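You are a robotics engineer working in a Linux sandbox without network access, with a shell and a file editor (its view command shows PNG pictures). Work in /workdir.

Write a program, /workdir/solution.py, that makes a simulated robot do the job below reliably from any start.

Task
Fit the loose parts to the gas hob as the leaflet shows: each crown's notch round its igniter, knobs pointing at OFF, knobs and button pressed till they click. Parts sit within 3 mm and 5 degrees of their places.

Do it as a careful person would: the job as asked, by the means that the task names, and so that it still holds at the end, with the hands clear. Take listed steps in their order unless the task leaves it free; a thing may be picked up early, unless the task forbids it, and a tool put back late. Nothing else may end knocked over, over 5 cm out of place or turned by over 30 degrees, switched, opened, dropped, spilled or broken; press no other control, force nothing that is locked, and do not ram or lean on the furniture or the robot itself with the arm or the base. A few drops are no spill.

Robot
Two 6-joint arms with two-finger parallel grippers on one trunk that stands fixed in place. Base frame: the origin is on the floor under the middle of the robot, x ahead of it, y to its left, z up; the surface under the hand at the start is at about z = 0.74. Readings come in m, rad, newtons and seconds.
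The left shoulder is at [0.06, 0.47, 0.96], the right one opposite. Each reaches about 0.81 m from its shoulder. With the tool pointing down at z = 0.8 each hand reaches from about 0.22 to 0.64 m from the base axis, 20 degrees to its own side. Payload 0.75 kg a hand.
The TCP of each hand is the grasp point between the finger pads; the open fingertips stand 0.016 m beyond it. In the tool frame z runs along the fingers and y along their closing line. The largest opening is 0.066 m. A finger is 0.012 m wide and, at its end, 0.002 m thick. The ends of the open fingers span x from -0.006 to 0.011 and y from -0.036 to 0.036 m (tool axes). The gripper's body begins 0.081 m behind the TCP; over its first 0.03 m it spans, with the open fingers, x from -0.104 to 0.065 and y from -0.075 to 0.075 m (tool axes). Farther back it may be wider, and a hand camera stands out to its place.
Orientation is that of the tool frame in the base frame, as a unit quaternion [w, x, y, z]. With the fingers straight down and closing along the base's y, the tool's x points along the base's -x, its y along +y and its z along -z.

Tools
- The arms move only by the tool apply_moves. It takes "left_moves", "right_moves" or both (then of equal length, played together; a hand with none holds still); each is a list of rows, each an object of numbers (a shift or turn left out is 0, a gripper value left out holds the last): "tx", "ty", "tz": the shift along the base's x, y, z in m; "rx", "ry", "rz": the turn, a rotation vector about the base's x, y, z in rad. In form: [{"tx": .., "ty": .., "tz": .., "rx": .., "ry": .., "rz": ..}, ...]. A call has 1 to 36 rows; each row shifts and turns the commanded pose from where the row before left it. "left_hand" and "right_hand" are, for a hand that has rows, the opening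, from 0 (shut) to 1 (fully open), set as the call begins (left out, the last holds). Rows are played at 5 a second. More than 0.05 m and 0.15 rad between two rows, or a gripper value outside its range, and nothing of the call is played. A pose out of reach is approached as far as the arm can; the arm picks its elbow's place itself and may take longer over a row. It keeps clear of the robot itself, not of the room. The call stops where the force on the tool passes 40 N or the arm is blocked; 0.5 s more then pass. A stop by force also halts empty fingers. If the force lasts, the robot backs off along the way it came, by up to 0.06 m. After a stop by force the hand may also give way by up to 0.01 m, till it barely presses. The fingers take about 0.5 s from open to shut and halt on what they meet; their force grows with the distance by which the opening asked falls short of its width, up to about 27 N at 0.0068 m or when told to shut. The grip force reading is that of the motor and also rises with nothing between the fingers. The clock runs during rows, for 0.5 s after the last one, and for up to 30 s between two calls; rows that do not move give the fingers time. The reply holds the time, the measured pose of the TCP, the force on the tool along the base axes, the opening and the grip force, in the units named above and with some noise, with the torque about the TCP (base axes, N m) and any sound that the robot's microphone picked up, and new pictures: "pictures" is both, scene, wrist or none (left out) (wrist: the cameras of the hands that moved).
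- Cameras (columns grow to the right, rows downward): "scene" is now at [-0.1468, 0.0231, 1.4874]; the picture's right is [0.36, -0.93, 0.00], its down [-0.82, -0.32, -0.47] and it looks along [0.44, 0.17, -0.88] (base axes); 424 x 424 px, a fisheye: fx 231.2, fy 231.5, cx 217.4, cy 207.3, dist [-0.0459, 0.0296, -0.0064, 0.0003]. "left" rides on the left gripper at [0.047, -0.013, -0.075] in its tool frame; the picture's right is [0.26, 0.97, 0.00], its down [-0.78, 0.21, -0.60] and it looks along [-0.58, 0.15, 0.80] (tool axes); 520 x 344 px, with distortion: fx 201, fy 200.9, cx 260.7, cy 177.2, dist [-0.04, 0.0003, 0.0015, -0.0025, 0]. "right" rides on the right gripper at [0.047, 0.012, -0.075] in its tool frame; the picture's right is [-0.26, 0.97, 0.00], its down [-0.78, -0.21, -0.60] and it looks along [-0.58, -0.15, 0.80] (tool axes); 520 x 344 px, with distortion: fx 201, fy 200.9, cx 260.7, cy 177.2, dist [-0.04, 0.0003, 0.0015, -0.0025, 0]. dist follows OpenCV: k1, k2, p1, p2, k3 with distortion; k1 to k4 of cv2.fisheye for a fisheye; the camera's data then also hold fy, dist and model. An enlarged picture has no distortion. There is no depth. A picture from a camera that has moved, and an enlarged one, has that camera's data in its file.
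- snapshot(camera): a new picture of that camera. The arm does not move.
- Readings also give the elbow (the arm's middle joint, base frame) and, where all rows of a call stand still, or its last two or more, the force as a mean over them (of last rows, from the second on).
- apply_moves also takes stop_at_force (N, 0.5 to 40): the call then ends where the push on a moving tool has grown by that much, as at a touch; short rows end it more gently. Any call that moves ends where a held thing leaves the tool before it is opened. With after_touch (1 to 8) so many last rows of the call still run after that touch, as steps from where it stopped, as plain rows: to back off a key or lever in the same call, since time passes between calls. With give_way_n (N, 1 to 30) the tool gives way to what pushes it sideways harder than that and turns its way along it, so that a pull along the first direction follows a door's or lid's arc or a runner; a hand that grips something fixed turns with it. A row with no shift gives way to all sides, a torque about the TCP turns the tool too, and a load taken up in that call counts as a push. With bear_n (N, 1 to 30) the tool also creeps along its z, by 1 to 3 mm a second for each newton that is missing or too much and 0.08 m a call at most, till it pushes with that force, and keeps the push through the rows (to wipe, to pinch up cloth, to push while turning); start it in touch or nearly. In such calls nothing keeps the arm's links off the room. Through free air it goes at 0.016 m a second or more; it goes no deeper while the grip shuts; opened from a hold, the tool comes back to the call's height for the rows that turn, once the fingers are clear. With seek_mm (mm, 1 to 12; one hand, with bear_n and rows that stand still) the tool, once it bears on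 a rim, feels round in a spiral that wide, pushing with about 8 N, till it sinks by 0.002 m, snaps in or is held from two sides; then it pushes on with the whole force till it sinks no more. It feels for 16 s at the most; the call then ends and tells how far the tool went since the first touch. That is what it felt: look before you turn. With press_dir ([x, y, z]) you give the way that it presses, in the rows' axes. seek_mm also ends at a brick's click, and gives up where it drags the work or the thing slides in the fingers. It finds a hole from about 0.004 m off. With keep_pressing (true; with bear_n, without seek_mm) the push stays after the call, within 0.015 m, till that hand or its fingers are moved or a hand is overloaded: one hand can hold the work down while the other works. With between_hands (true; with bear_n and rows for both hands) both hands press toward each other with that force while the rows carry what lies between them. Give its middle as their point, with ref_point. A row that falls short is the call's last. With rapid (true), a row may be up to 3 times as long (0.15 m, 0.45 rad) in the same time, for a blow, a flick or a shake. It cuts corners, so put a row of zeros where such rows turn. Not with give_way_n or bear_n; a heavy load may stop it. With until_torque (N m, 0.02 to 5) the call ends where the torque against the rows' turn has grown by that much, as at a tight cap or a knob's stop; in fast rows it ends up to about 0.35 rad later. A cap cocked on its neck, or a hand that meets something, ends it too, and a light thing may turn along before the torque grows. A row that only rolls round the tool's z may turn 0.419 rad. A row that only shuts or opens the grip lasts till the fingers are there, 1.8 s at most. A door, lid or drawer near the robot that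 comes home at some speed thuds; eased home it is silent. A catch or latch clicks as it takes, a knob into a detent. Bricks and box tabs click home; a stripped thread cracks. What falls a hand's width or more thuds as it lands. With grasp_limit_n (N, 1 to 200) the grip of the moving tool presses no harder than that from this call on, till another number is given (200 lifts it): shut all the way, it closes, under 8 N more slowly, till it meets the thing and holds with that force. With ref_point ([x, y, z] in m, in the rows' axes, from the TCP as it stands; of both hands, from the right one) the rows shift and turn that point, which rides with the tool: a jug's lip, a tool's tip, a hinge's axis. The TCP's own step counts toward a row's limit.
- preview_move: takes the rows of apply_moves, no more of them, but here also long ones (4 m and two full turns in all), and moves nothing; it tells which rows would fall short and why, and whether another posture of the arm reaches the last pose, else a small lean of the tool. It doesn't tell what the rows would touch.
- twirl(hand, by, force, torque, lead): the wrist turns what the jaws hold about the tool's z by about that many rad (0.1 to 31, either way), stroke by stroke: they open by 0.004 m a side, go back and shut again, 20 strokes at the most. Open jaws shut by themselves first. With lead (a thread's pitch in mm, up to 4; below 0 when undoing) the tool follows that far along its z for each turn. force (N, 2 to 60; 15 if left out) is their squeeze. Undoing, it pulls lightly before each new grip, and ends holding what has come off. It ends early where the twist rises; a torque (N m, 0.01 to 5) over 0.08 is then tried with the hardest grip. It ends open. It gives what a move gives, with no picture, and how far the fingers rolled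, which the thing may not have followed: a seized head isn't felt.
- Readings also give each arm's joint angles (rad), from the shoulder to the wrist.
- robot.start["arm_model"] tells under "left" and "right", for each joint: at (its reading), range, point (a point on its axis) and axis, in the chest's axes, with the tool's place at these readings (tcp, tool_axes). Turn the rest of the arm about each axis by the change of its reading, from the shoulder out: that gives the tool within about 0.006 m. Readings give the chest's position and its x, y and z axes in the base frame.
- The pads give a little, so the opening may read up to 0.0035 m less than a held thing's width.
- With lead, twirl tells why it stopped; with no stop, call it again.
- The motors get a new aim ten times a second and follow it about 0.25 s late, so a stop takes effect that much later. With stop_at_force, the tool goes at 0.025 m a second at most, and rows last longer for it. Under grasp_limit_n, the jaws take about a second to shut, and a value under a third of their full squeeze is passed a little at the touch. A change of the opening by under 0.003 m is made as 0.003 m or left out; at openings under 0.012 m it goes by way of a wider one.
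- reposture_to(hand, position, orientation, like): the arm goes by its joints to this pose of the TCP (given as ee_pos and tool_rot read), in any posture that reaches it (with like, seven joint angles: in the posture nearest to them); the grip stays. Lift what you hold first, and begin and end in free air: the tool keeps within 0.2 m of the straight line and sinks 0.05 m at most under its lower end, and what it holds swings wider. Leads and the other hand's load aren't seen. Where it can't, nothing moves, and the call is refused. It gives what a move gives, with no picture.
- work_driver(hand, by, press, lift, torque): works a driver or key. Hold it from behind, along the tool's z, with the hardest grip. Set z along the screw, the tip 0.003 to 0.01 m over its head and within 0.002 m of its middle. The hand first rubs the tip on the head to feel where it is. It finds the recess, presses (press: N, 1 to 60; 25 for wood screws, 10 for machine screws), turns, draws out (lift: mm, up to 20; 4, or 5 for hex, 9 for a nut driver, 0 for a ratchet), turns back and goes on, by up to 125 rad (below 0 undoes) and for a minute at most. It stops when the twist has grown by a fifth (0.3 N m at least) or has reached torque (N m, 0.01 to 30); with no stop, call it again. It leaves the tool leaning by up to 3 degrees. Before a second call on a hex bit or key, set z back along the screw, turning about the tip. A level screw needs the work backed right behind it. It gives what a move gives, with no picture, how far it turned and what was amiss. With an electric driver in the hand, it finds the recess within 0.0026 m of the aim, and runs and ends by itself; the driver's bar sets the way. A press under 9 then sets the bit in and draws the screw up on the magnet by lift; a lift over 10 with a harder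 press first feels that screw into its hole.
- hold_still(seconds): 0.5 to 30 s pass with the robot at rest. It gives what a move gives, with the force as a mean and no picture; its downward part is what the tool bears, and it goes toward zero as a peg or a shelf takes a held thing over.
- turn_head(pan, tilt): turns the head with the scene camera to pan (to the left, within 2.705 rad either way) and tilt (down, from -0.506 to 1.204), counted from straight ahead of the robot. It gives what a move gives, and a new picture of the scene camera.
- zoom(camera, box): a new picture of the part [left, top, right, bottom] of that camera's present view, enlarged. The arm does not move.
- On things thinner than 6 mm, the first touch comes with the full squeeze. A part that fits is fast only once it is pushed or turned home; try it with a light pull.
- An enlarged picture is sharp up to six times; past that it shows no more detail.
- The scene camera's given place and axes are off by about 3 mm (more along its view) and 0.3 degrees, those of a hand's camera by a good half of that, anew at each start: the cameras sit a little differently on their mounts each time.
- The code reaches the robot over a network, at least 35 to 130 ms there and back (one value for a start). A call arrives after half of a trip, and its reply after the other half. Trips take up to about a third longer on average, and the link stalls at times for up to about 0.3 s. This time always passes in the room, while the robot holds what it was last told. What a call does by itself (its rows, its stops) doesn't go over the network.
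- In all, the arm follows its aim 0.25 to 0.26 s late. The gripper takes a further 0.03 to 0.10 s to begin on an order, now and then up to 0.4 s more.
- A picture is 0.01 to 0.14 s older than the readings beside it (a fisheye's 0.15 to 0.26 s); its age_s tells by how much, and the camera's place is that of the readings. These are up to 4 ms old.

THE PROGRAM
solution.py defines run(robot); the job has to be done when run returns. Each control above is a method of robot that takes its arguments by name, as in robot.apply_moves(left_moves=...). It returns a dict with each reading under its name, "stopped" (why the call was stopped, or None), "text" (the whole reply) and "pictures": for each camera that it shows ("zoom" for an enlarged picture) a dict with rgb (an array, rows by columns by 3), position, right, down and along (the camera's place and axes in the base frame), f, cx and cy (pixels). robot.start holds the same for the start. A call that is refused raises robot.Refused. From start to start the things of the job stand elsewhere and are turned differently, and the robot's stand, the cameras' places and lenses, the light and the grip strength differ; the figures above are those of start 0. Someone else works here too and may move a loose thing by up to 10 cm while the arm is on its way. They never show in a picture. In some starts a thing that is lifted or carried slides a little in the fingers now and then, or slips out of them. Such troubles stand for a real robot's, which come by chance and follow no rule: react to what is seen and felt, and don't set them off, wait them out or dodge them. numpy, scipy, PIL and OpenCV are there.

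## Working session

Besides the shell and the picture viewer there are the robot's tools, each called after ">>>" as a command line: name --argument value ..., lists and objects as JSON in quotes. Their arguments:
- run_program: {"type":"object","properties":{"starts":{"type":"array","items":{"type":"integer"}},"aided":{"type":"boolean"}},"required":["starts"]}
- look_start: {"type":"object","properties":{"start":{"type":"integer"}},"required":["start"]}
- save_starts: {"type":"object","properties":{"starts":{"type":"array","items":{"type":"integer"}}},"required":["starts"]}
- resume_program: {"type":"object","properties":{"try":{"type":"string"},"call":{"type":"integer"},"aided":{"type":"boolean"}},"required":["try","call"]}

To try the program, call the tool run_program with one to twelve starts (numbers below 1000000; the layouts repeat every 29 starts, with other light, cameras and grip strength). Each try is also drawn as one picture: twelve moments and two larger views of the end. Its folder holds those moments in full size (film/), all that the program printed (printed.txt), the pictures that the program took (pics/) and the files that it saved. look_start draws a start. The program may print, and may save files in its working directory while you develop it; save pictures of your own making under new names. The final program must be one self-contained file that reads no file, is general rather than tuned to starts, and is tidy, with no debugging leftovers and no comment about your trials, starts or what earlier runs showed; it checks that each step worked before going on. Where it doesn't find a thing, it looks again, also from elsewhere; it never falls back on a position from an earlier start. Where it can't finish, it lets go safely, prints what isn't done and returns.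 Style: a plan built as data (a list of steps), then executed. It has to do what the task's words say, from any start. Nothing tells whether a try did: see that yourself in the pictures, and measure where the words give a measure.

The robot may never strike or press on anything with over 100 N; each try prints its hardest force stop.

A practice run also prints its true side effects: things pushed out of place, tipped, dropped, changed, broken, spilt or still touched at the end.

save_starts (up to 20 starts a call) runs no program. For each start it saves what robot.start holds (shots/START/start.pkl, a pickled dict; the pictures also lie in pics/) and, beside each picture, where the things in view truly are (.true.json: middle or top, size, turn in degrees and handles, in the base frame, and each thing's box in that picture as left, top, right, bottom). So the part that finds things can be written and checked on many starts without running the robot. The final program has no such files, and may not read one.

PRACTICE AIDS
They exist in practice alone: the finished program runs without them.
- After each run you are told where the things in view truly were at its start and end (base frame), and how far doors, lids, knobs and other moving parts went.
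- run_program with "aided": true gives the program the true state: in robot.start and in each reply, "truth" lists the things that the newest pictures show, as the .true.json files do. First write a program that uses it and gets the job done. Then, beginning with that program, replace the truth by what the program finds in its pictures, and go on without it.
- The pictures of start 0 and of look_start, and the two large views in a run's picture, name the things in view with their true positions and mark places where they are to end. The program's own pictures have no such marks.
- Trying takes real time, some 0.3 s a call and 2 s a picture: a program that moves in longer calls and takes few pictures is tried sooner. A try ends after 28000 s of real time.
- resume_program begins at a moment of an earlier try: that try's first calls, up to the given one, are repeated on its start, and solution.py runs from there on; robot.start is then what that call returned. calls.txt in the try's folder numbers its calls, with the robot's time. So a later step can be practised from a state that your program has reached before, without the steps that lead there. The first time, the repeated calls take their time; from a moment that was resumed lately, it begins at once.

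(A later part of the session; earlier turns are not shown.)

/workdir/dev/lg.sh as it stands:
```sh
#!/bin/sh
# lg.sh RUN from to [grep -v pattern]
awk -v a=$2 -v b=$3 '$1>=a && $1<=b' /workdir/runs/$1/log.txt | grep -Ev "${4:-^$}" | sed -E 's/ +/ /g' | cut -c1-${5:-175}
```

```bash
cd /workdir; cat src/l_find.py
```

```text
# --------------------------------------------------------- finding things

# Doubts about the hob's place: as a rule, and at worst.
EXACT = np.zeros((6, 6))
JOLTED = spread(2 * MM, 0.2 * DEG, 0.6 * DEG)
# Doubts about a part that stands flat, that is seen from afar, that may lean a little, or a lot.
FLAT = spread(4 * MM, 0.7 * DEG, 10 * DEG, 0.8 * MM)
AFAR = spread(4 * MM, 0.7 * DEG, 3 * DEG, 3 * MM)
LOOSE = spread(4 * MM, 8 * DEG, 5 * DEG)
LEANING = spread(4 * MM, 20 * DEG, 5 * DEG)
HEAD_DIRECTIONS = [(0.35, 0.85), (0.6, 0.75), (0.0, 0.75), (0.35, 1.05)]
# Patches that cover the table and the hob, in the hob's frame.
TABLE_PATCHES = list(itertools.product((-0.12, 0.04, 0.19), (-0.33, -0.48, -0.63, 0.38, 0.58)))
HOB_PATCHES = list(itertools.product((-0.1, 0.1), (-0.12, 0.12)))
PATCH = 0.14


class Finder(Mover):
    """Keeps track of the room with the cameras."""

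    def __init__(self, robot):
        super().__init__(robot)
        self.head = None          # a picture of the head's present view
        self.head_error = None    # the correction of its camera's place
        self.lost_at = None       # where a part was last, till it has been looked for

    def find_hob(self):
        for least, (pan, tilt) in itertools.product((0.55, 0.0), HEAD_DIRECTIONS):
            self.head = Picture(self.link.call("turn_head", pan=pan, tilt=tilt)["pictures"]["scene"])
            found = search(self.head, HOB_SHAPE, 2 * MM, pose([0.45, 0.2, TABLE + HOB_HEIGHT]), 0.35,
                           np.arange(-20, 21, 4) * DEG, 4 * MM)
            for _, place in found[:2]:
                close = self.link.picture("scene", self.head.frame(carry(place, HOB_SHAPE.rows[:, :3]), 5))
                fit = fit_shape([close], HOB_SHAPE, *close.expect(place, spread(6 * MM, DEG)))
                if fit.matched > 0.4:
                    hob = upright(close.camera @ fit.place, TABLE + HOB_HEIGHT)
                    self.head_error = hob @ inverse(close.camera @ fit.place)
                    self.head.camera = self.head_error @ self.head.camera
                    leaflet, matched = find_leaflet(self.head, hob)
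                    if matched >= least:
                        self.room = Room(hob, leaflet)
                        return
                    break
        raise Trouble("the hob is not to be seen")

    def locate_hand(self, arm, pictures, keep=3):
        """Corrects an arm's readings by the hob, as these pictures show it; tells whether they do."""
        for picture, part in itertools.product(pictures, self.room.parts):
            picture.cover(part.kind.blocks, inverse(picture.camera) @ part.place)
        fit = fit_shape(pictures, HOB_SHAPE, *arm.expect(pictures[0], self.room.hob, JOLTED), keep=keep)
        fit = refine(pictures, HOB_SHAPE, fit.place, *arm.expect(pictures[0], self.room.hob, EXACT), (2, 1.5))
        if fit.matched < 0.45 or fit.count < 12:
            return False
        arm.learn(pictures, self.room.hob, EXACT, fit)
        return True

    def calibrate(self, arm):
        """Learns the errors of an arm's readings from three views of the hob, the first of them from high up."""
        toward = self.room.hob[:2, 3] - arm.kinematics.shoulder[:2]
        yaw, radius = np.arctan2(toward[1], toward[0]), np.clip(norm(toward) - 0.15, 0.25, 0.52)
        good = 0
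        for height, swing, tilt, farther in ((1.02, 0, 0, 0), (0.93, 0.6, 0, 0), (0.93, -0.3, 0.4, 0.08),
                                             (1.0, 0.3, 0.3, 0.04), (0.97, -0.5, 0, 0), (0.95, 0, 0.2, 0.04)):
            below = arm.kinematics.shoulder + about_z(yaw)[:, 0] * (radius + farther)
            self.travel(arm, pose([*below[:2], height if good else 1.02], tool_rotation(yaw + swing, tilt)))
            if arm.mount_matched < 0.8:
                arm.fit_mount(self.link.picture(arm.name))
            good += self.locate_hand(arm, [arm.look()], keep=8)
            if good == 3:
                return
        if not good:
            raise Trouble(f"the {arm.name} camera doesn't find the hob")

    # One part

    def place_by_hob(self, arm, part, close, fit):
        """Takes a part's place from its fit in a close picture and, near the hob, from the hob round it."""
        part.place = close.camera @ fit.place
        if np.all(np.abs(carry(inverse(self.room.hob), part.place[:3, 3])[:2]) < HOB_HALF + 0.04):
            self.locate_hand(arm, [arm.look(), close])
            part.place = close.camera @ fit.place

    def close_look(self, arm, part):
        """An enlarged picture of a part, in which what stands higher is masked."""
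        close = arm.look(part.surroundings)
        for other in self.room.parts:
            if other.top[2] > part.top[2] + 5 * MM:
                close.cover(other.kind.blocks, inverse(close.camera) @ other.place)
        if self.room.way_out(part).any():
            close.cover([self.room.plate_near(part.top)], inverse(close.camera) @ self.room.hob)
        return close

    def measure_capped(self, arm, crown, cap):
        close = self.close_look(arm, cap)
        over, _ = cap.kind.fit(close, *arm.expect(close, cap.place, LOOSE), 8)
        seat = inverse(close.camera) @ self.room.hob @ crown.step.seat
        fit = fit_under_cap(close, crown.kind, seat, cap.kind, over.place)
        if over.matched < TRACKED or fit.matched < TRACKED:
            return False
        self.place_by_hob(arm, crown, close, fit)
        return True

    def measure(self, arm, part, keep=3):
        """Fits a part in a close picture; tells whether it lies about where it was."""
        for cap in part.step.covers(self.room) if part.step in CROWN_STEPS else []:
            return self.measure_capped(arm, part, cap)
        kind, close = part.kind, self.close_look(arm, part)
        if self.room.stands(part.place):
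            place = upright(part.place, self.room.floor(part.place[:3, 3]))
            expected, covariance = arm.expect(close, place, FLAT)
            fit, marked = kind.fit(close, expected, covariance, keep, part.turn_known)
            if kind.is_there(close, fit):
                place = turned(place, heading(inverse(expected) @ fit.place))
                part.place = upright(arm.learn([close], place, FLAT, fit), place[2, 3])
                part.turn_known |= marked
                return True
        places = [part.place]
        if part.step and part.step.is_near(self.room, part):
            seat = self.room.hob @ part.step.seat
            places.append(turned(seat, heading(inverse(seat) @ part.place)))
        fits = [kind.fit(close, *arm.expect(close, place, LOOSE), 2 * keep + 2, part.turn_known) for place in places]
        if all(fit.matched < CERTAIN for fit, _ in fits):
            fit, marked = kind.fit(close, *arm.expect(close, part.place, LEANING), 16, part.turn_known)
            fits += [(fit, marked)] if fit.matched > CERTAIN else []
        fit, marked = max(fits, key=lambda found: found[0].count)
        if not kind.is_there(close, fit):
            return False
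        self.place_by_hob(arm, part, close, fit)
        part.turn_known |= marked
        return True

    def sights(self, part, slant=0.0):
        """Measures a part from one side after another, and yields whenever it has been seen."""
        facing = about_y(-slant) @ unit(part.place[:3, 2] + self.room.way_out(part) / (40 * MM))
        for arm in self.views(part.top, 0.135 + part.kind.radius, 3, facing):
            if self.measure(arm, part):
                yield part

    def examine(self, part):
        """Looks at a part till its turn shows; tells whether it is there at all."""
        seen = False
        for _ in self.sights(part):
            seen = True
            if part.turn_known:
                break
        return seen

    def lose(self, part):
        """Forgets a part that isn't where it was, so that it will be looked for."""
        self.room.parts.remove(part)
        self.lost_at = part.place[:3, 3]
        raise Trouble(f"the {part.kind.name} isn't where it was")

    def give_up(self, part):
        """Passes over a part that no hand can get at, so that another one will be looked for."""
        part.given_up, part.step = True, None
        self.lost_at = part.place[:3, 3]
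        raise Trouble(f"no hand can get at the {part.kind.name}")

    # Missing parts

    def missing(self):
        known = [part.kind.proper for part in self.room.parts if not part.given_up]
        return [kind for kind in KINDS if known.count(kind) < sum(step.kind is kind for step in STEPS)]

    def patch(self, x, y):
        centre = carry(self.room.hob, [x, y, 0])
        return np.r_[centre[:2], self.room.floor(centre)]

    def scan(self, picture, centre):
        """What looks like missing parts that lie flat in a patch."""
        sightings = []
        for kind, floor in itertools.product(self.missing(), np.unique(self.room.floor(square(centre, PATCH)))):
            for stance in [kind] if self.lost_at is None else [kind, *kind.toppled]:
                sightings += [(matched, part)
                              for matched, part in spot(picture, stance, [pose([*centre[:2], floor])], PATCH, AFAR)
                              if self.room.floor(part.place[:3, 3]) == floor]
        return sightings

    def scan_askew(self, picture, centre):
        """What looks like missing parts that perch on something in a patch, or lean against something."""
        for part in self.room.parts:
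            if self.room.is_off_seats(part.place):
                picture.cover(part.kind.blocks, inverse(picture.camera) @ part.place)
        floors = [floor for floor in self.room.perches(centre, PATCH)
                  if floor[:3, 2] @ unit(picture.camera[:3, 3] - floor[:3, 3]) > 0.65]
        stances = [stance for kind in self.missing() for stance in [kind, *kind.toppled] if stance.may_lean]
        return [sighting for stance in stances for sighting in spot(picture, stance, floors, PATCH, LOOSE, 4)]

    def scan_by_head(self, patches):
        self.park()
        sightings = []
        for centre in itertools.starmap(self.patch, patches):
            box = self.head.frame(square(centre, PATCH), 0)
            if box:
                close = self.link.picture("scene", box)
                close.camera = self.head_error @ close.camera
                sightings += self.scan(close, centre)
        return sightings

    def searches(self):
        """Sightings of missing parts, view by view: where one was lost, from the head, and all over the table."""
        if self.lost_at is not None:
            centre = np.r_[self.lost_at[:2], self.room.floor(self.lost_at)]
            slanted = unit(UP + self.room.outward(centre)[0])
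            for facing in [UP, *(about_z(yaw * DEG) @ slanted for yaw in (0, 60, -60, 180))]:
                for arm in self.views(centre, 0.25, 1, facing):
                    picture = arm.look()
                    yield self.scan(picture, centre)
                    yield self.scan_askew(picture, centre)
            yield self.scan_by_head(TABLE_PATCHES + HOB_PATCHES)
        for slant, (x, y) in itertools.product((0.0, 0.4), TABLE_PATCHES + HOB_PATCHES):
            centre = self.patch(x, y)
            for arm in self.views(centre, 0.25, 1, about_y(-slant) @ UP):
                picture = arm.look(square(centre, 0.9 * PATCH))
                yield self.scan(picture, centre)
                yield self.scan_askew(picture, centre) if slant else []

    def adopt(self, sightings, trusted=False):
        """Adds the best sightings to the room, as far as parts are missing and a close look bears them out."""
        for _, part in sorted(sightings, key=lambda sighting: -sighting[0]):
            if part.kind.proper in self.missing() and self.room.admits(part):
                self.room.parts.append(part)
                if not trusted and not (self.examine(part) and self.room.admits(part)):
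                    self.room.parts.remove(part)

    def find(self, count):
        """Searches till this many parts are known, or nowhere is left to look."""
        for sightings in self.searches() if len(self.room.parts) < count else []:
            self.adopt(sightings)
            if len(self.room.parts) >= count:
                break
        self.lost_at = None

    def survey(self):
        self.park()
        self.find_hob()
        self.adopt(self.scan_by_head(TABLE_PATCHES), trusted=True)
        for arm in self.arms[::-1]:
            self.calibrate(arm)
        self.find(len(STEPS))
```

```bash
cd /workdir; sh dev/lg.sh 037_start101 153 175 'cross|ADOPT|LEG' 200;  sh dev/lg.sh 037_start101 198 260 'fit |steer|settle' 200; python3 dev/vf.py 037_start101 154 164 174 175
```

```text
 154 fit 154 medium crown m0.87 n71 [0.4 1.4 0.2 -0.0 -0.0 0.0] mark 0.00
 154 fit 154 toppled medium crown Upturned m0.37 n31 [-0.5 0.6 -0.8 -0.0 -0.0 0.0] 
 154 fit 154 medium crown m0.87 n73 [0.3 1.6 0.3 0.0 0.0 0.0] mark 0.00
 154 fit 154 toppled medium crown Upturned m0.37 n31 [-0.4 0.6 -0.9 0.0 -0.0 0.0] 
 154 MEASURE medium crown False True at [189.2 -259.0 751.5] yaw 178.1 tilt 0.0
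 154 TROUBLE the medium crown isn't where it was
 154 ACT find
 159 fit 159 medium crown m0.70 n226 [-0.5 -0.7 0.7 0.2 -0.3 177.7] mark 0.72 spot
 161 fit 161 medium crown m0.89 n286 [0.3 1.7 0.5 -0.0 0.0 0.5] mark 0.75
 161 fit 161 toppled medium crown Upturned m0.32 n99 [-1.6 -1.6 -2.8 2.6 -2.2 -0.0] 
 161 MEASURE medium crown True True at [189.0 -259.6 751.5] yaw 178.2 tilt 0.0
 164 fit 164 medium crown m0.86 n72 [0.6 2.0 0.3 -0.0 -0.0 0.0] mark 0.00
 164 fit 164 toppled medium crown Upturned m0.36 n31 [-0.4 0.5 -0.9 -0.2 -0.1 -0.0] 
 164 fit 164 medium crown m0.86 n72 [0.4 2.2 0.5 0.1 0.1 0.0] mark 0.00
 164 fit 164 toppled medium crown Upturned m0.36 n31 [-0.4 0.5 -0.9 -0.1 -0.1 0.0] 
 164 MEASURE medium crown False True at [189.0 -259.6 751.5] yaw 178.2 tilt 0.0
 164 TROUBLE the medium crown isn't where it was
 164 ACT find
 169 fit 169 medium crown m0.70 n226 [-0.7 -0.8 0.6 0.3 -0.3 177.6] mark 0.69 spot
 171 fit 171 medium crown m0.89 n285 [0.9 2.4 0.4 0.0 -0.0 0.5] mark 0.75
 171 fit 171 toppled medium crown Upturned m0.31 n94 [-1.4 -1.9 -3.0 1.9 -2.3 0.0] 
 171 MEASURE medium crown True True at [189.1 -259.6 751.5] yaw 178.1 tilt 0.0
 174 fit 174 medium crown m0.86 n76 [0.7 2.1 0.2 -0.0 -0.0 0.0] mark 0.00
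 174 fit 174 toppled medium crown Upturned m0.38 n33 [-0.1 0.4 -1.0 0.4 -0.1 0.0] 
 174 fit 174 medium crown m0.86 n76 [0.6 2.2 0.3 -0.0 -0.0 0.0] mark 0.00
 174 fit 174 toppled medium crown Upturned m0.37 n33 [-0.1 0.4 -1.1 0.4 -0.1 0.0] 
 175 fit 175 hob m0.65 n15 [0.2 -0.5 0.6 -0.0 -0.0 -0.0] 
 175 MEASURE medium crown True True at [189.7 -256.7 751.4] yaw 178.1 tilt 0.1
 198 HELD medium crown slid [-9.3 -0.1 6.3 1.3 -36.0 0.6] at [-3.8 -165.3 833.6] yaw 118.9 tilt 36.9
 204 line [-0.1 -0.0 -0.2 -0.0 -0.0 -0.1] F [-2. 2. 5.] n 1
 205 grip 66.0 -> 66.0 [-0.1 0.1 0.1 0.0 0.2 -0.0]
 206 line [-0.3 -0.7 -4.5 0.2 0.2 -0.1] F [ 3. -2. -6.] n 1
 206 LEG left medium crown from [-3.5 -160.0 0.0 0.0 0.0 120.0] to [88.0 -135.0 2.6 0.0 0.0 180.0] final cost 0.6 tilt 8 q [ 0.67 0.63 1.47 0.16 0.96 -0.97]
 207 cross left [0.44 0.146 0.88 ] miss [4.5 -0.5 3.0 0.2 -0.8 0.1]
 208 MEASURE medium crown True True at [-3.6 -162.3 797.0] yaw 120.3 tilt 0.0
 210 MEASURE medium crown True True at [-3.9 -162.7 797.0] yaw 120.4 tilt 0.0
 220 grip 0.0 -> 55.2 [0.5 -0.1 -0.2 -0.0 -0.1 0.3]
 221 line [-0.5 -1.0 -3.4 0.2 0.6 -0.5] F [ 0. -1. -8.] n 1
 222 cross left [0.533 0.165 0.862] miss [2.6 -0.3 3.0 2.0 -1.0 0.2]
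 224 HELD medium crown slid [1.4 0.3 0.2 -0.1 0.2 -0.0] at [90.6 -134.3 848.9] yaw -179.6 tilt 2.4
 232 HELD medium crown slid [0.0 0.0 -0.1 -0.0 0.1 0.0] at [86.8 -135.6 821.6] yaw 179.8 tilt 0.3
 240 HELD medium crown slid [-0.0 0.0 0.1 -0.0 0.0 0.0] at [88.4 -135.4 798.3] yaw -179.3 tilt 0.6
 240 INSERTED rear right crown True [0.4 -0.5 -1.3 -0.6 -0.0 0.7]
 241 line [-0.1 -0.0 -0.1 0.1 -0.0 -0.4] F [-3. 2. 4.] n 1
 242 grip 66.0 -> 66.0 [0.1 0.1 0.1 0.1 -0.1 0.1]
 243 line [-1.1 -0.0 -4.4 -0.0 0.6 0.1] F [ 0. -2. -6.] n 1
 244 cross left [0.514 0.178 0.897] miss [1.8 -2.5 4.1 0.4 -0.6 -0.2]
 246 MEASURE medium crown True True at [88.0 -135.3 799.4] yaw -179.5 tilt 0.2
 246 CHECK rear right crown ok [0.1 0.3 -0.2 0.2 0.5] 
 246 END rear right crown True 711s
 246 STEP rear left crown
 247 cross left [0.526 0.457 0.9 ] miss [-2.3 -2.6 4.0 -0.6 0.3 0.8]
 249 MEASURE medium crown True True at [87.8 144.0 799.3] yaw 179.9 tilt 0.4
 249 CHECK rear left crown ok [0.2 1.1 -0.3 0.4 -0.1] 
 249 END rear left crown True 717s
 249 STEP rear left cap
 249 LEG right medium cap from [-55.0 -414.3 -46.8 0.1 0.3 0.0] to [-169.0 -300.0 -45.5 0.0 0.0 0.0] relay cost 2.2 tilt 0 q [ 0.85 0.76 1.45 -0.07 0.94 0.03]
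 250 cross left [0.27 0.47 1.08] miss [2.6 -0.2 8.9 -0.3 -1.0 -0.2]
 251 cross right [ 0.391 -0.11 0.822] miss [-0.5 -2.4 -6.4 -0.8 0.6 0.4]
 252 MEASURE medium cap True True at [-54.7 -414.3 746.0] yaw 0.0 tilt 0.0
 256 MEASURE medium cap True True at [-54.9 -414.5 746.0] yaw -0.0 tilt 0.0
```

View /workdir/view/a.png

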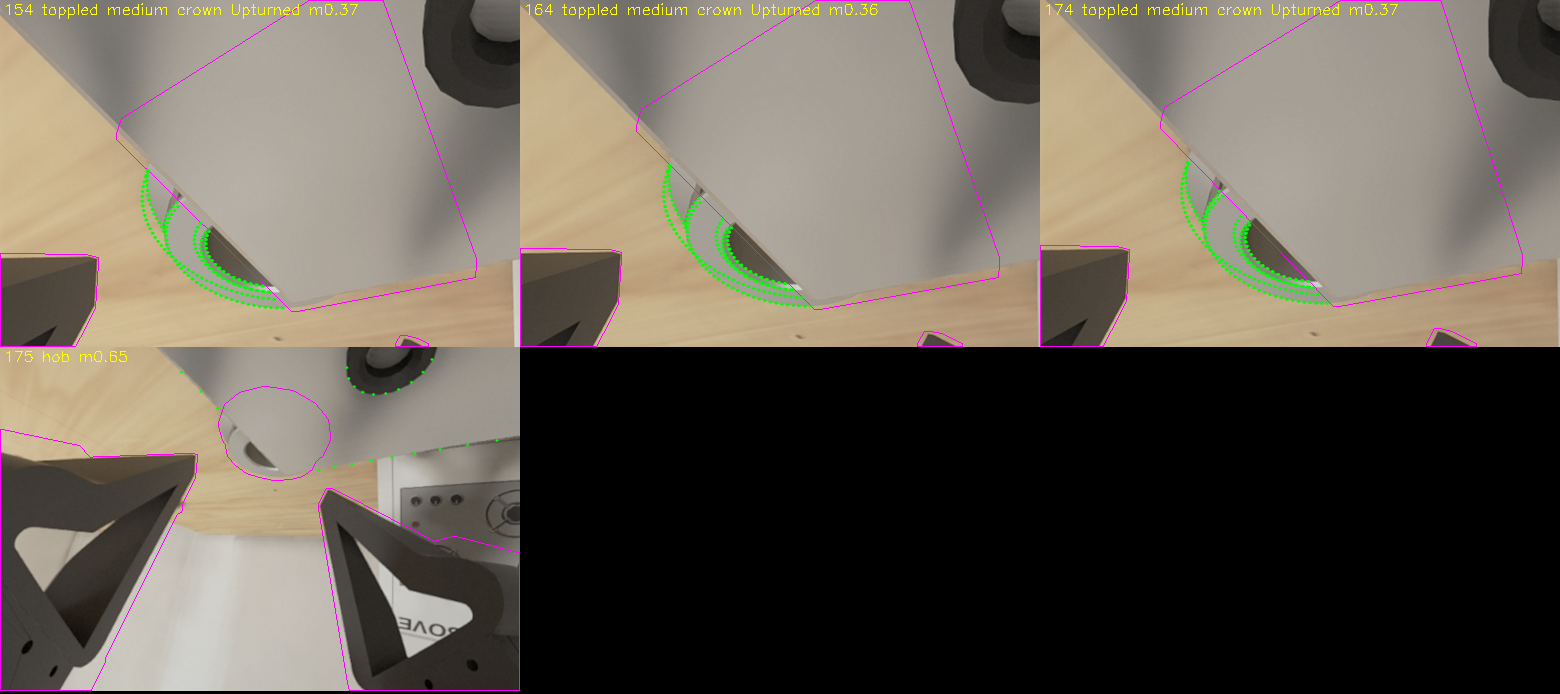

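```bash
cd /workdir; grep -n -A12 "def is_there" src/g_parts.py; grep -n "^TRACKED\|CERTAIN =" src/*.py;  sh dev/lg.sh 037_start106 95 145 'steer' 200
```

```text
103:    def is_there(self, picture, fit):
104-        """Whether a fit shows such a part where one is expected."""
105-        return fit.matched > TRACKED
106-
107-    def looks_right(self, picture, fit, marked):
108-        """Whether a fit at a place where nothing was known shows such a part."""
109-        return fit.matched > 0.5 and marked
110-
111-
112-class Disc(Kind):
113-    """A flat part over a spigot."""
114-
115-    sunk = 0.0            # how far below an upturned one a right one stands that shows the same rim
--
117:    def is_there(self, picture, fit):
118-        return fit.matched > TRACKED and not self.toppled[0].shows_spigot(picture, fit.place @ pose(self.sunk * UP))
119-
120-
121-class Crown(Disc):
122-    period, pitch = 2 * np.pi, 15 * DEG
123-    clear_mark, clearer_mark = 0.45, 0.2
124-    tipping = 117 * DEG
125-    NOTCH = 11.1 * DEG
126-
127-    def __init__(self, size, body):
128-        super().__init__(f"{size} crown", body + 7.5, 23, 22.5, 2 * body, 21.5)
129-        for radius, z, weight, facing in [(body - 1, 23, 1, (0, 0)), (body - 0.3, 22.4, 0.5, (1, 0.3)),
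--
225:    def is_there(self, picture, fit):
226-        return fit.matched > TRACKED and not self.shows_bore(picture, fit.place)
227-
228-
229-class Knob(PushFit):
230-    period = 2 * np.pi
231-    clear_mark = 0.7
232-
233-    def __init__(self):
234-        super().__init__("knob", [(18, 0), (18, 12.6), (16.5, 22.9), (15, 24)])
235-        for (radius, z), weight, facing in zip(self.profile, (0.7, 0.4, 1, 0.7), (NEAR, (1, 0.15), (1, 1), (0, 0))):
236-            self.outline.circle(mm(0, 0, z), radius * MM, ANY, weight, facing, step=1.5 * MM)
237-        for side in (1, -1):
--
256:    def is_there(self, picture, fit):
257-        return super().is_there(picture, fit) and self.stands_out(picture, fit.place)[2] > 0.035
258-
259-    def looks_right(self, picture, fit, marked):
260-        return fit.matched > 0.3 and self.has_colour(self.stands_out(picture, fit.place))
261-
262-
263-class Toppled(Kind):
264-    """A part that has fallen over about y. Tipped back as far as a hand can, it drops into its next stance."""
265-
266-    def __init__(self, proper, next_stance, fall, radius, height, level, width, hold):
267-        super().__init__(f"toppled {proper.name}", radius, height, level, width, hold)
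268-        self.proper, self.next_stance, self.may_lean = proper, next_stance, proper.may_lean
--
299:    def is_there(self, picture, fit):
300-        return fit.matched > TRACKED and self.shows_spigot(picture, fit.place)
301-
302-    def looks_right(self, picture, fit, marked):
303-        return fit.matched > 0.55
304-
305-
306-class OnHead(Toppled):
307-    def __init__(self, proper, next_stance):
308-        radius, height = proper.radius / MM, proper.height / MM
309-        super().__init__(proper, next_stance, np.pi, radius, height, height, 2 * radius, height - 5)
310-
311:    def is_there(self, picture, fit):
312-        return (fit.matched > TRACKED and self.shows_bore(picture, fit.place)
313-                and self.proper.has_colour(self.stands_out(picture, fit.place)))
314-
315-
316-class OnSide(Toppled):
317-    period = 2 * np.pi
318-    headings = np.arange(18) * 10 * DEG
319-
320-    def __init__(self, proper):
321-        radius, half = proper.radius / MM, proper.height / MM / 2
322-        super().__init__(proper, proper, np.pi / 2, np.hypot(radius, half), 2 * radius, radius, 2 * radius, radius + 2)
323-        self.plan = Shape()
--
350:    def is_there(self, picture, fit):
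351-        middle = fit.place @ pose(-self.level * UP)
352-        difference = self.colour(picture, middle, 0.4 * self.level) - self.colour(picture, middle, 1.2 * self.radius)
353-        return fit.matched > 0.5 and self.proper.has_colour(difference)
354-
355-
356-CROWNS = {"small": Crown("small", 22), "medium": Crown("medium", 29)}
357-CAPS = {"small": Cap("small", 24), "medium": Cap("medium", 31)}
358-SUPPORT, KNOB, BUTTON = Support(), Knob(), Button()
359-CAP_RISE = 15 * MM        # from a crown's foot to that of its cap
360-
361-
362-@dataclass(eq=False)
src/g_parts.py:5:TRACKED, CERTAIN = 0.42, 0.62
 95 fit 95 small crown m0.75 n149 [0.0 -0.0 -0.0 0.0 -0.1 5.2] mark 0.66
 96 fit 96 hob m0.75 n174 [0.1 0.3 -0.2 0.0 0.0 0.0] 
 96 HELD small crown slid [-0.0 0.0 0.0 -1.5 -0.0 -5.0] at [-88.2 58.5 819.9] yaw -174.8 tilt 0.3
 98 settle True [-0.7 -0.8 0.0 0.0 0.1 -0.1] F [-8. 2. -0.] n 2
 99 fit 99 small crown m0.58 n119 [-0.0 -0.0 -0.0 -0.0 0.0 -4.8] mark 0.74
 100 fit 100 hob m0.75 n161 [-0.1 -0.1 0.3 0.0 0.0 0.0] 
 100 HELD small crown slid [-0.0 -0.0 0.0 1.4 -0.0 4.6] at [-88.0 58.5 821.0] yaw 175.1 tilt 0.1
 102 settle True [0.2 -0.1 -0.8 0.1 0.1 -0.3] F [10. -2. -4.] n 2
 106 SEEK [5.8 -8.7 -0.1 -0.0 0.7 0.4] [ 9. -1. 3.]
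 107 fit 107 small crown m0.77 n153 [-0.0 0.2 0.2 0.3 -0.1 4.8] mark 0.92
 108 fit 108 hob m0.76 n169 [-0.2 -0.0 -0.2 0.0 0.0 0.0] 
 108 HELD small crown slid [0.1 0.1 -0.3 -1.5 0.2 -4.5] at [-79.5 50.6 805.6] yaw -175.3 tilt 0.1
 108 INSERTED front crown False [8.5 -9.3 6.0 0.0 0.1 4.7]
 109 line [-2.2 -2.8 0.3 -0.1 0.0 0.1] F [-1. 0. -8.] n 1
 110 fit 110 small crown m0.77 n153 [-0.0 0.0 -0.0 0.0 0.0 0.0] mark 0.95
 111 fit 111 hob m0.77 n218 [-0.1 -0.3 0.1 0.1 -0.0 0.1] 
 111 HELD small crown slid [0.0 -0.0 0.0 0.0 0.1 -0.0] at [-81.3 48.3 836.3] yaw -175.5 tilt 0.3
 116 settle True [-0.6 0.2 -0.6 -0.0 -0.0 -0.1] F [-6. 1. -0.] n 5
 117 fit 117 small crown m0.61 n124 [0.1 -0.1 -0.0 -0.2 -0.1 -3.5] mark 0.73
 118 fit 118 hob m0.74 n161 [0.1 -0.1 0.3 0.0 -0.0 0.1] 
 118 HELD small crown slid [-0.1 0.0 0.0 1.0 -0.2 3.4] at [-87.4 58.9 820.5] yaw 176.3 tilt 0.3
 120 settle True [0.5 -1.3 0.2 0.3 -0.1 0.0] F [ 9. -1. -5.] n 2
 121 fit 121 small crown m0.75 n149 [-0.0 0.1 0.0 0.1 0.0 3.5] mark 0.66
 122 fit 122 hob m0.76 n177 [-0.3 0.1 -0.2 0.0 -0.0 0.0] 
 122 HELD small crown slid [0.1 0.0 -0.0 -1.0 0.1 -3.4] at [-87.9 57.7 821.4] yaw -176.6 tilt 0.3
 125 settle True [-0.3 -0.5 -1.5 -0.0 0.3 -0.1] F [-7. 2. 2.] n 3
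 126 fit 126 small crown m0.59 n121 [0.0 -0.0 0.0 -0.1 -0.0 -4.9] mark 0.74
 127 fit 127 hob m0.73 n156 [0.2 0.1 -0.1 0.0 -0.0 0.1] 
 127 HELD small crown slid [-0.0 -0.0 -0.0 1.4 -0.1 4.7] at [-87.7 58.4 819.6] yaw 175.0 tilt 0.3
 130 settle True [0.0 -0.5 0.2 -0.1 -0.1 0.2] F [ 9. -3. -4.] n 3
 140 fit 140 small crown m0.40 n81 [-0.1 1.0 0.7 -1.1 -0.5 7.8] mark 0.77
 140 TROUBLE the small crown doesn't lie in the fingers as it should
 141 grip 0.0 -> 41.6 [-0.5 -0.5 -3.6 0.2 0.2 -0.3]
 141 ACT put_aside
 142 line [-3.6 -3.9 2.9 -0.4 0.5 0.1] F [-0. -0. -7.] n 1
 143 cross left [0.431 0.361 0.852] miss [1.7 -1.2 3.1 -0.4 -0.8 0.2]
```

```bash
cd /workdir; sed -n 1,185p src/g_parts.py; sed -n 263,303p src/g_parts.py; python3 dev/vf.py x2 c2 037_start106 95 99 126 140
```

```text
# -------------------------------------------------------------- the parts
# A part's frame lies in the middle of its foot; x points to its notch, its pointer or one of its bars.

# How well a picture has to match a part that is expected there, and one that lies in an unlikely way.
TRACKED, CERTAIN = 0.42, 0.62


class Kind:
    """What is known of a kind of part. Lengths are given in mm."""

    period = 0.0          # the turn after which it looks the same; 0 for a round part
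    pitch = 2 * np.pi     # the turn after which it looks the same but for its mark
    clear_mark = 0.4      # how clearly its mark has to show to be trusted
    clearer_mark = 0.0    # how much more clearly, if that goes against a known turn
    least_mark = 1.0      # and how much of it
    clicks = False
    may_lean = True       # whether it can come to rest aslant
    headings = [0.0]      # the turns in which it is searched for
    tipping = np.ptp(TILTS)   # how far it is tipped back when it has fallen over
    headroom = 0.0        # and how high its middle has to be for that at the least

    def __init__(self, name, radius, height, level, width, hold):
        self.name = name
        self.proper, self.toppled = self, []      # the same part as it should stand, and as it shouldn't
        self.radius, self.height, self.level, self.width, self.hold = mm(radius, height, level, width, hold)
        self.approach, self.release = np.minimum(self.width + mm(20, 12), WIDEST)
        # The outline is the same all round. The mark tells the turn; gaps are edges that the mark leaves out.
        self.outline, self.mark, self.gaps, self.trim = Shape(), Shape(), Shape(), Shape()
        self.underside = Shape()
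        self.plan = self.outline
        self.blocks = [drum(radius, 0, height)]
        self.posts = [np.r_[0, 0, self.radius, self.height]]

    @cached_property
    def shape(self):
        shape = Shape()
        for edges in (self.outline, self.mark, self.trim):
            shape.include(edges, np.eye(4))
        return shape

    @cached_property
    def grasps(self):
        """Tool poses in the part's frame, by their turn about the part and by their tilt."""
        tools = [pose(hold - rotation @ PAD, rotation) for hold, rotation in self.holds()]
        return np.array([[pose(rotation=about_z(yaw)) @ tool for tool in tools] for yaw in self.turns()])

    def holds(self):
        return [(self.hold * UP, tool_rotation(0, tilt)) for tilt in TILTS]

    def turns(self):
        return np.arange(24) * 15 * DEG

    def span(self, grasp):
        """Its width between the fingers."""
        return self.width

    def colour(self, picture, place, radius):
        """The colour on a circle at the height of the part's top."""
        pixels = picture.pixels(carry(place, drum(radius / MM, self.height / MM, self.height / MM)))
        seen = picture.sample(pixels[None])[0][picture.shows(pixels)]
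        return np.median(seen, axis=0) if len(seen) else np.full(3, np.nan)

    def stands_out(self, picture, place):
        """The colour of the part's top less that of what lies round it."""
        return self.colour(picture, place, 0.6 * self.radius) - self.colour(picture, place, 1.2 * self.radius + 4 * MM)

    def shows_bore(self, picture, place):
        return (self.colour(picture, place, MM) - self.colour(picture, place, 6.5 * MM))[0] < -0.3

    def fit(self, picture, expected, covariance, keep=0, turn_known=False):
        """The part's fit, and whether it bears out the turn; if it doesn't, the part keeps the expected one."""
        fit = fit_shape([picture], self.shape if turn_known else self.outline, expected, covariance, keep)
        if not self.period:
            return fit, True
        change = heading(inverse(expected) @ fit.place)
        fit.place = turned(fit.place, wrap(change, self.pitch) - change)
        place, mark = self.turn_by_mark(picture, fit.place, turn_known)
        if mark < self.clear_mark:
            return fit, False
        expected = turned(expected, heading(inverse(expected) @ place))
        fits = [refine([picture], self.shape, turned(place, angle), expected, covariance, (5, 3, 2, 1.5))
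                for angle in (0, -2.5 * DEG, 2.5 * DEG)]
        return max(fits, key=lambda fit: fit.count), True

    def turn_by_mark(self, picture, place, turn_known):
        """The part at this place in the camera's frame, turned to where its mark shows best; and how clearly."""
        eye = inverse(place)[:3, 3]
        marks = np.vstack([self.mark.rows, self.gaps.rows])
        weights = np.r_[self.mark.rows[:, 13], -self.gaps.rows[:, 13]]
        yaws = np.arange(-self.period / 2, self.period / 2, 1.5 * DEG)
        turns = turn(yaws[:, None] * UP).transpose(0, 2, 1)
        points, outward, facing = (marks[:, k:k + 3] @ turns for k in (0, 6, 9))
        inner, outer = (picture.pixels(carry(place, points + step * outward)) for step in mm(-1.3, 1.3))
        seen = (picture.shows(inner) & picture.shows(outer) & (np.sum(facing * (eye - points), axis=-1) >= 0)
                & ~self.outline.hides(points.reshape(-1, 3), eye, 1.0 * MM).reshape(points.shape[:2]))
        clear = np.tanh(contrast(picture.sample(outer) - picture.sample(inner), marks[:, 12]) / 0.2)
        marking = 1.0 * (weights > 0)
        scores = (clear * seen) @ weights / np.maximum(seen @ marking, self.least_mark * marking.sum())
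        scores -= self.clearer_mark * turn_known * (np.abs(yaws) > 9 * DEG)
        best = np.argmax(ndimage.uniform_filter1d(scores, 3, mode="wrap"))
        return turned(place, yaws[best]), scores[best]

    def is_there(self, picture, fit):
        """Whether a fit shows such a part where one is expected."""
        return fit.matched > TRACKED

    def looks_right(self, picture, fit, marked):
        """Whether a fit at a place where nothing was known shows such a part."""
        return fit.matched > 0.5 and marked


class Disc(Kind):
    """A flat part over a spigot."""

    sunk = 0.0            # how far below an upturned one a right one stands that shows the same rim

    def is_there(self, picture, fit):
        return fit.matched > TRACKED and not self.toppled[0].shows_spigot(picture, fit.place @ pose(self.sunk * UP))


class Crown(Disc):
    period, pitch = 2 * np.pi, 15 * DEG
    clear_mark, clearer_mark = 0.45, 0.2
    tipping = 117 * DEG
    NOTCH = 11.1 * DEG

    def __init__(self, size, body):
        super().__init__(f"{size} crown", body + 7.5, 23, 22.5, 2 * body, 21.5)
        for radius, z, weight, facing in [(body - 1, 23, 1, (0, 0)), (body - 0.3, 22.4, 0.5, (1, 0.3)),
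                                          (body - 11.1, 23, 1, (0, 0)), (body - 12.3, 21.7, 0.5, (-1, 0.3)),
                                          (body + 7.5, 9.1, 1, (0, 0)), (body + 7.5, 7.1, 0.3, (1, -0.3))]:
            self.outline.circle(mm(0, 0, z), radius * MM, ANY, weight, facing, step=2 * MM)
        self.outline.ring(mm(0, 0, 7), *mm(15, body - 0.5, body - 12.5))
        self.gaps.circle(mm(0, 0, 9.1), self.radius, ANY, 0.3, arc=(-0.7 * self.NOTCH, 0.7 * self.NOTCH))
        port, wall = Shape(), (1, 0, -0.3)
        for side, z in ((1, 21.9), (-1, 17.1)):
            axes = about_z(side * self.NOTCH)
            inner, outer = axes @ mm(body + 1, 0, 11.5), axes @ mm(body + 6.5, 0, 9.4)
            self.mark.line(inner, outer, -side * axes[:, 1], step=0.7 * MM)
            port.line(mm(body, 0.9 * side, 17.6), mm(body, 0.9 * side, 21.4), [0, side, 0], DARK, 0.5, wall)
            port.line(mm(body, -0.6, z), mm(body, 0.6, z), side * UP, DARK, 0.2, wall)
        for angle in np.arange(24) * self.pitch:
            self.trim.include(port, pose(rotation=about_z(angle)))
        self.blocks = [drum(body + 7.5, 7, 9), drum(body, 7, 23), drum(body - 9, 0, 7)]
        self.posts = [mm(0, 0, body + 7.5, 10), mm(0, 0, body, 23)]
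        for radius, z, facing in [(body - 9, 0, (0, 0)), (body - 12.3, 0, (0, 0)), (body - 9, 7, NEAR),
                                  (body + 7.5, 7, (0, 0)), (body + 7.5, 9, NEAR)]:
            self.underside.circle(mm(0, 0, z), radius * MM, facing=facing, step=2 * MM)
        self.toppled = [Upturned(self, body - 9, 23, 2 * (body - 9), 26)]

    def looks_right(self, picture, fit, marked):
        return fit.matched > 0.55


class Cap(Disc):
    sunk = 4 * MM
    tipping, headroom = 110 * DEG, 38 * MM

    def __init__(self, size, radius):
        super().__init__(f"{size} cap", radius, 12, 10, 2 * radius, 10.5)
        self.outline.circle(mm(0, 0, 12), self.radius - 3 * MM, ANY, 0.6, step=2 * MM)
        self.outline.circle(mm(0, 0, 10), self.radius, facing=(1, 1.2), step=2 * MM)
        self.outline.circle(mm(0, 0, 6), self.radius, ANY, 0.5, NEAR, step=2 * MM)
        self.blocks = [drum(radius, 6, 12), drum(radius - 15, 0, 6)]
        for size, z, facing in [(radius - 15, 0, (0, 0)), (radius - 15, 6, NEAR),
                                (radius, 6, (0, 0)), (radius, 10, NEAR)]:
            self.underside.circle(mm(0, 0, z), size * MM, facing=facing, step=2 * MM)
        self.toppled = [Upturned(self, radius - 15, 6, 2 * radius, 10)]

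    def looks_right(self, picture, fit, marked):
        brighter, warmer, _ = self.stands_out(picture, fit.place)
        return fit.matched > 0.5 and (brighter < -0.3 or (brighter < 0 and warmer < -0.1))


class Support(Kind):
    period = np.pi / 2
    least_mark = 0.25

    def __init__(self):
        super().__init__("pan support", 74.5, 46, 13, 6, 43.5)
        for radius, shade, top, bottom in ((71.5, DARK, FAR, NEAR), (65.7, LIGHT, NEAR, FAR)):
            self.outline.circle(mm(0, 0, 16.1), radius * MM, shade, facing=top)
            self.outline.circle(mm(0, 0, 9.4), radius * MM, shade, facing=bottom)
        bar = Shape()
        for start, end, outward in [((24, 2.7), (68, 2.7), (0, 1, 0)), ((24, -2.7), (68, -2.7), (0, -1, 0)),
class Toppled(Kind):
    """A part that has fallen over about y. Tipped back as far as a hand can, it drops into its next stance."""

    def __init__(self, proper, next_stance, fall, radius, height, level, width, hold):
        super().__init__(f"toppled {proper.name}", radius, height, level, width, hold)
        self.proper, self.next_stance, self.may_lean = proper, next_stance, proper.may_lean
        lie = self.resting(fall)
        self.tipped = self.resting(fall - proper.tipping, proper.headroom) @ inverse(lie)
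        self.blocks = [carry(lie, block) for block in proper.blocks]
        self.outline.include(proper.underside, lie)

    def resting(self, fall, headroom=0.0):
        """The place of the proper part with its middle over the origin, fallen by this much and touching the floor."""
        place = pose(rotation=about_y(fall)) @ pose(-self.proper.height / 2 * UP)
        return shifted(place, max(-carry(place, np.vstack(self.proper.blocks))[:, 2].min(), headroom) * UP)

    def looks_right(self, picture, fit, marked):
        return self.is_there(picture, fit)


class Upturned(Toppled):
    """A disc on its top. It can't stand on its side, so it is taken at a steeper slant and tipped past that."""

    def __init__(self, proper, spigot, level, width, hold):
        super().__init__(proper, proper, np.pi, proper.radius / MM, proper.height / MM, level, width, hold)
        self.release = WIDEST
        self.spigot = Shape()
        self.spigot.circle(self.height * UP, spigot * MM, step=1.5 * MM)

    def holds(self):
        return [(self.hold * UP, tool_rotation(0, tilt * DEG)) for tilt in (-46, -43, -40, -20, 0, 24, 47)]

    def shows_spigot(self, picture, place):
        place = fit_shape([picture], self.outline, place, spread(2 * MM, 2 * DEG)).place
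        return refine([picture], self.spigot, place, place, spread(0.7 * MM, DEG), (6, 4, 3, 2)).matched > TRACKED

    def is_there(self, picture, fit):
        return fit.matched > TRACKED and self.shows_spigot(picture, fit.place)

    def looks_right(self, picture, fit, marked):
        return fit.matched > 0.55
```

View /workdir/view/a.png

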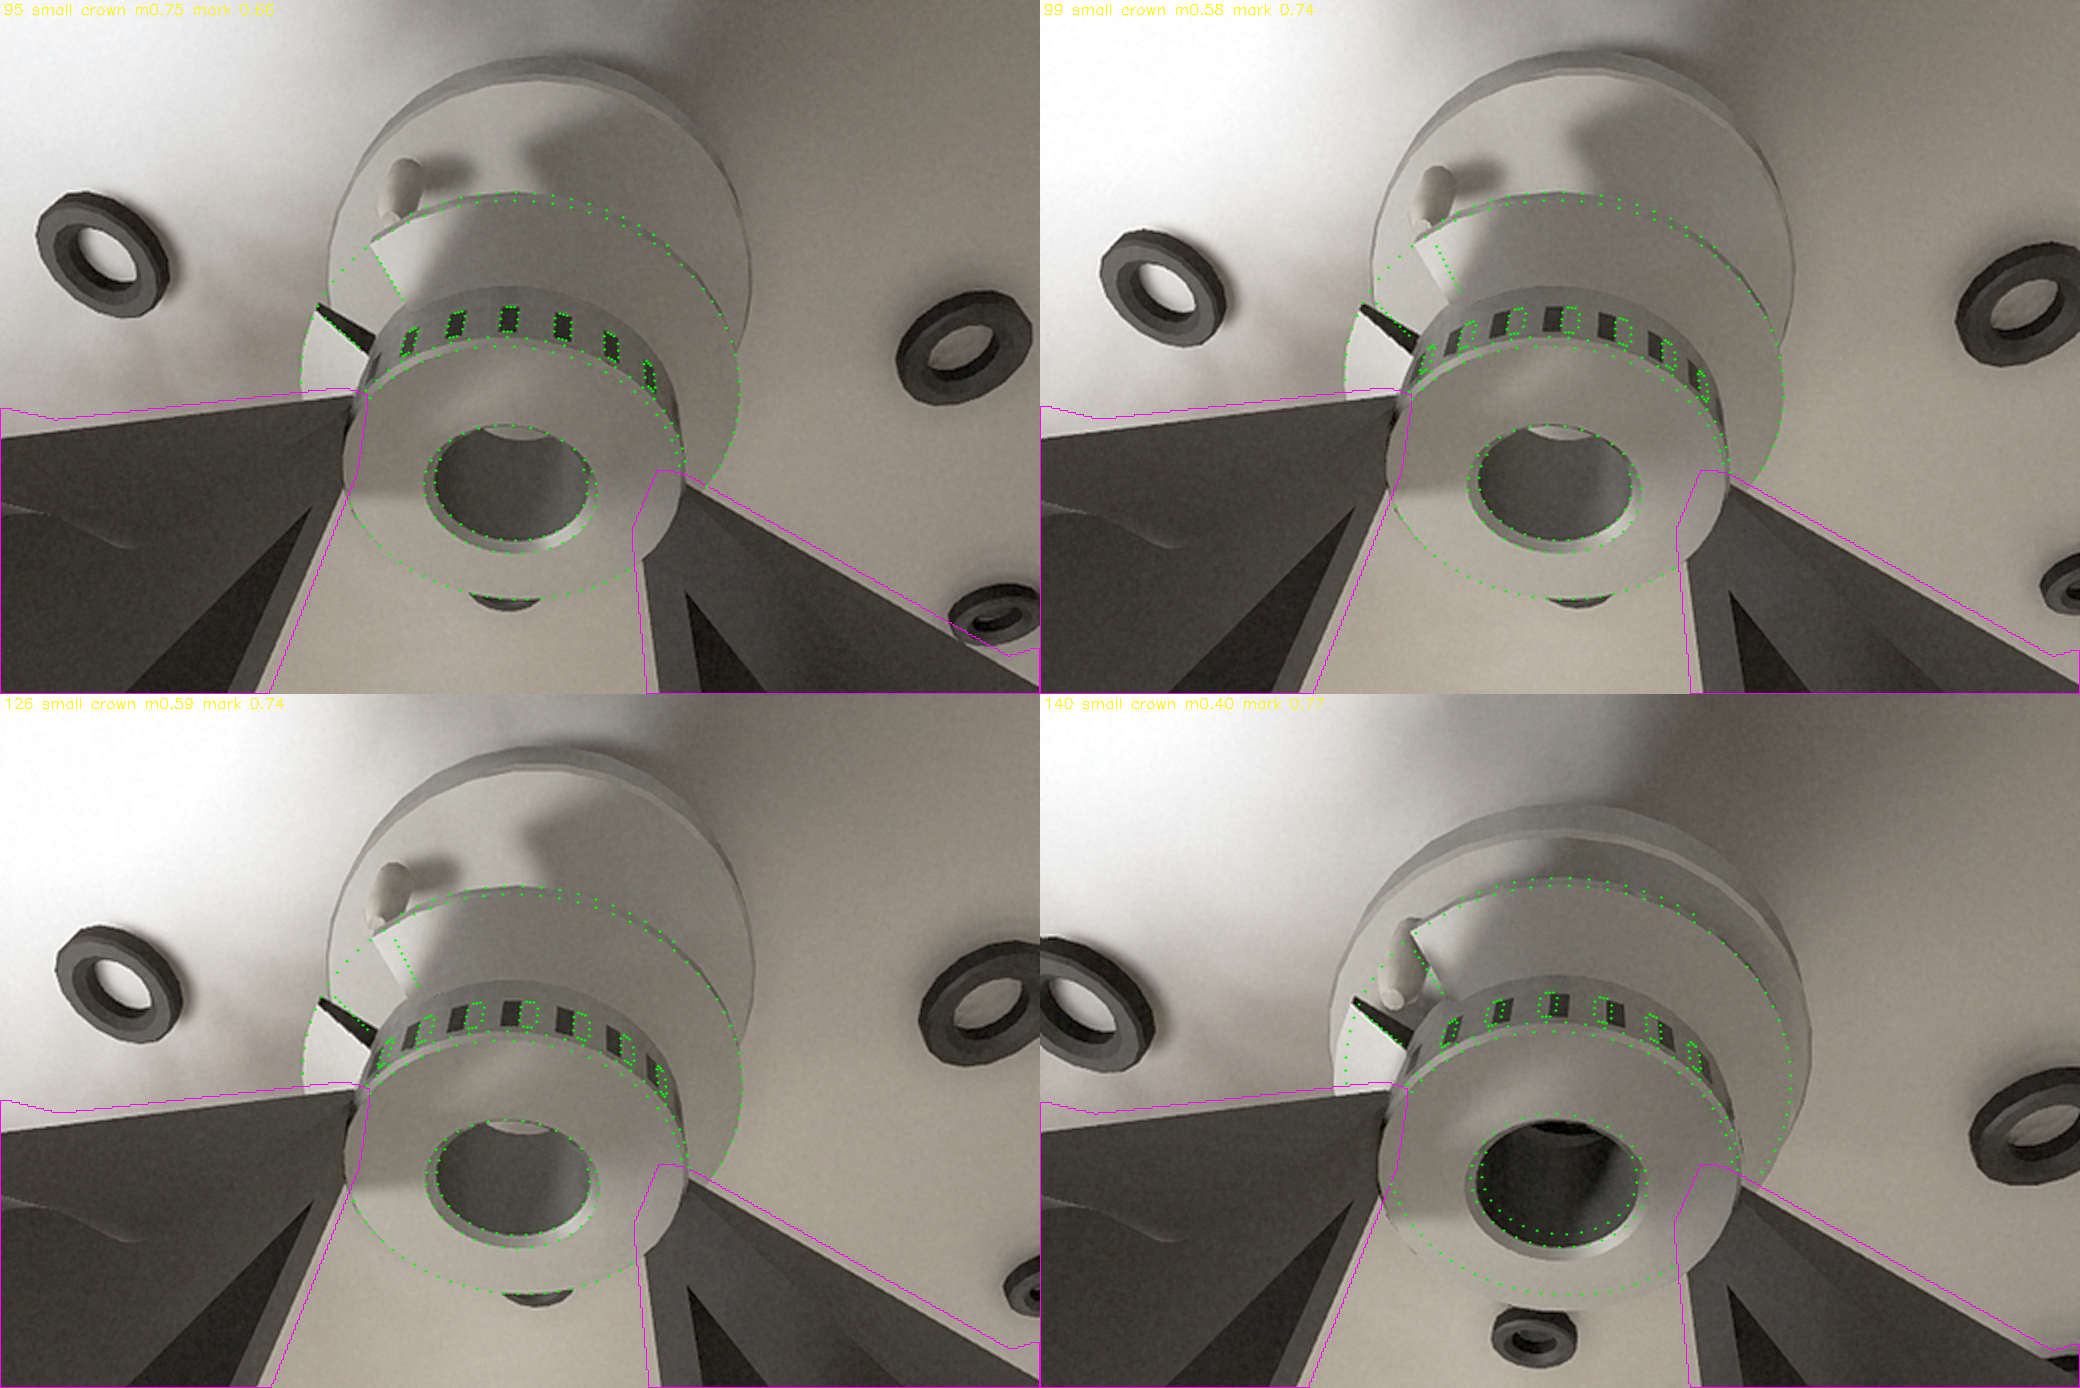

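```bash
cd /workdir; cat dev/vf.py; cat dev/rec.py 2>/dev/null | head -30; nproc; grep -h -B2 "MEASURE .* crown False" runs/0[23]*/log.txt | grep -E "fit [0-9]+ (small|medium) crown" | awk '{print $6}' | sort | uniq -c | tail -12
```

```text
"""vf.py run call[:k] ... -> view/a.png with the fits drawn (green fit, red expected)"""
exec(open('/workdir/dev/lib.py').read())
def records(run):
    f=open(f'/workdir/runs/{run}/fits.pkl','rb'); L=[]
    while True:
        try: L.append(pickle.load(f))
        except Exception: return L
import functools
@functools.cache
def files_of(run):
    calls=[l.split() for l in open(f'/workdir/runs/{run}/calls.txt')]
    N=[int(c[0]) for c in calls if c[3] in('zoom','snapshot','turn_head')]
    F=sorted((f for f in glob.glob(f'/workdir/runs/{run}/pics/*.png') if not os.path.basename(f).startswith('000')),key=lambda f:int(os.path.basename(f).split('_')[0]))
    return dict(zip(N,F))
def picture_of(run,d):
    p=Picture.__new__(Picture); p.__dict__.update(d); p._blurred={}
    p.rgb=cv2.imread(files_of(run)[d["number"]])[:,:,::-1].copy()
    p.hidden=np.unpackbits(d['hidden'])[:p.rgb.shape[0]*p.rgb.shape[1]].reshape(p.rgb.shape[:2])>0
    return p
def shape_of(r):
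    if r['shape']=='hob': return HOB_SHAPE
    if r['shape']=='other':
        s=Shape(); s.rows=r['rows']; s.solids=r['solids']; return s
    return [k for k in KINDS + [t for k in KINDS for t in k.toppled] if k.name + ('' if k.proper is k else ' ' + type(k).__name__)==r['shape']][0].shape
if __name__=='__main__':
    args=sys.argv[1:]; scale=1; cols=3; L=[]; run=None; raw=False
    for a in args:
        if a[0]=='x': scale=float(a[1:]); continue
        if a[0]=='c': cols=int(a[1:]); continue
        if a=='raw': raw=not raw; continue
        if 'start' in a: run=a; R=records(run); continue
        n,_,k=a.partition(':'); M=[r for r in R if r['pics'][0]['number']==int(n)]
        if not M:
            L.append(cv2.resize(cv2.imread(files_of(run)[int(n)]),None,fx=scale,fy=scale)); continue
        items=[M[int(k)]] if k else M
        p=picture_of(run,items[0]['pics'][0])
        L.append(draw(p,[] if raw else [(shape_of(r),r['place'],(0,255,0)) for r in items],scale,'%s %s m%.2f %s'%(n,items[-1]['shape'],items[-1]['matched'],items[-1]['note'])))
    grid(L,min(cols,len(L)))
import pickle,time
np.set_printoptions(precision=4,suppress=True,linewidth=170)
def keep(n,pics,**k):
    D=[]
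    for i,p in enumerate(pics):
        d=dict(p.__dict__); d['_blurred']={}; D.append(d)
    pickle.dump((D,k),open(n+'.pkl','wb'))
def mmdeg(g): return (g*[1e3,1e3,1e3,57.3,57.3,57.3]).round(1)
2
      1 m0.26
      1 m0.27
      2 m0.31
      1 m0.32
      3 m0.33
      2 m0.35
      1 m0.36
      1 m0.37
      4 m0.39
      2 m0.41
      1 m0.86
      1 m0.87
```

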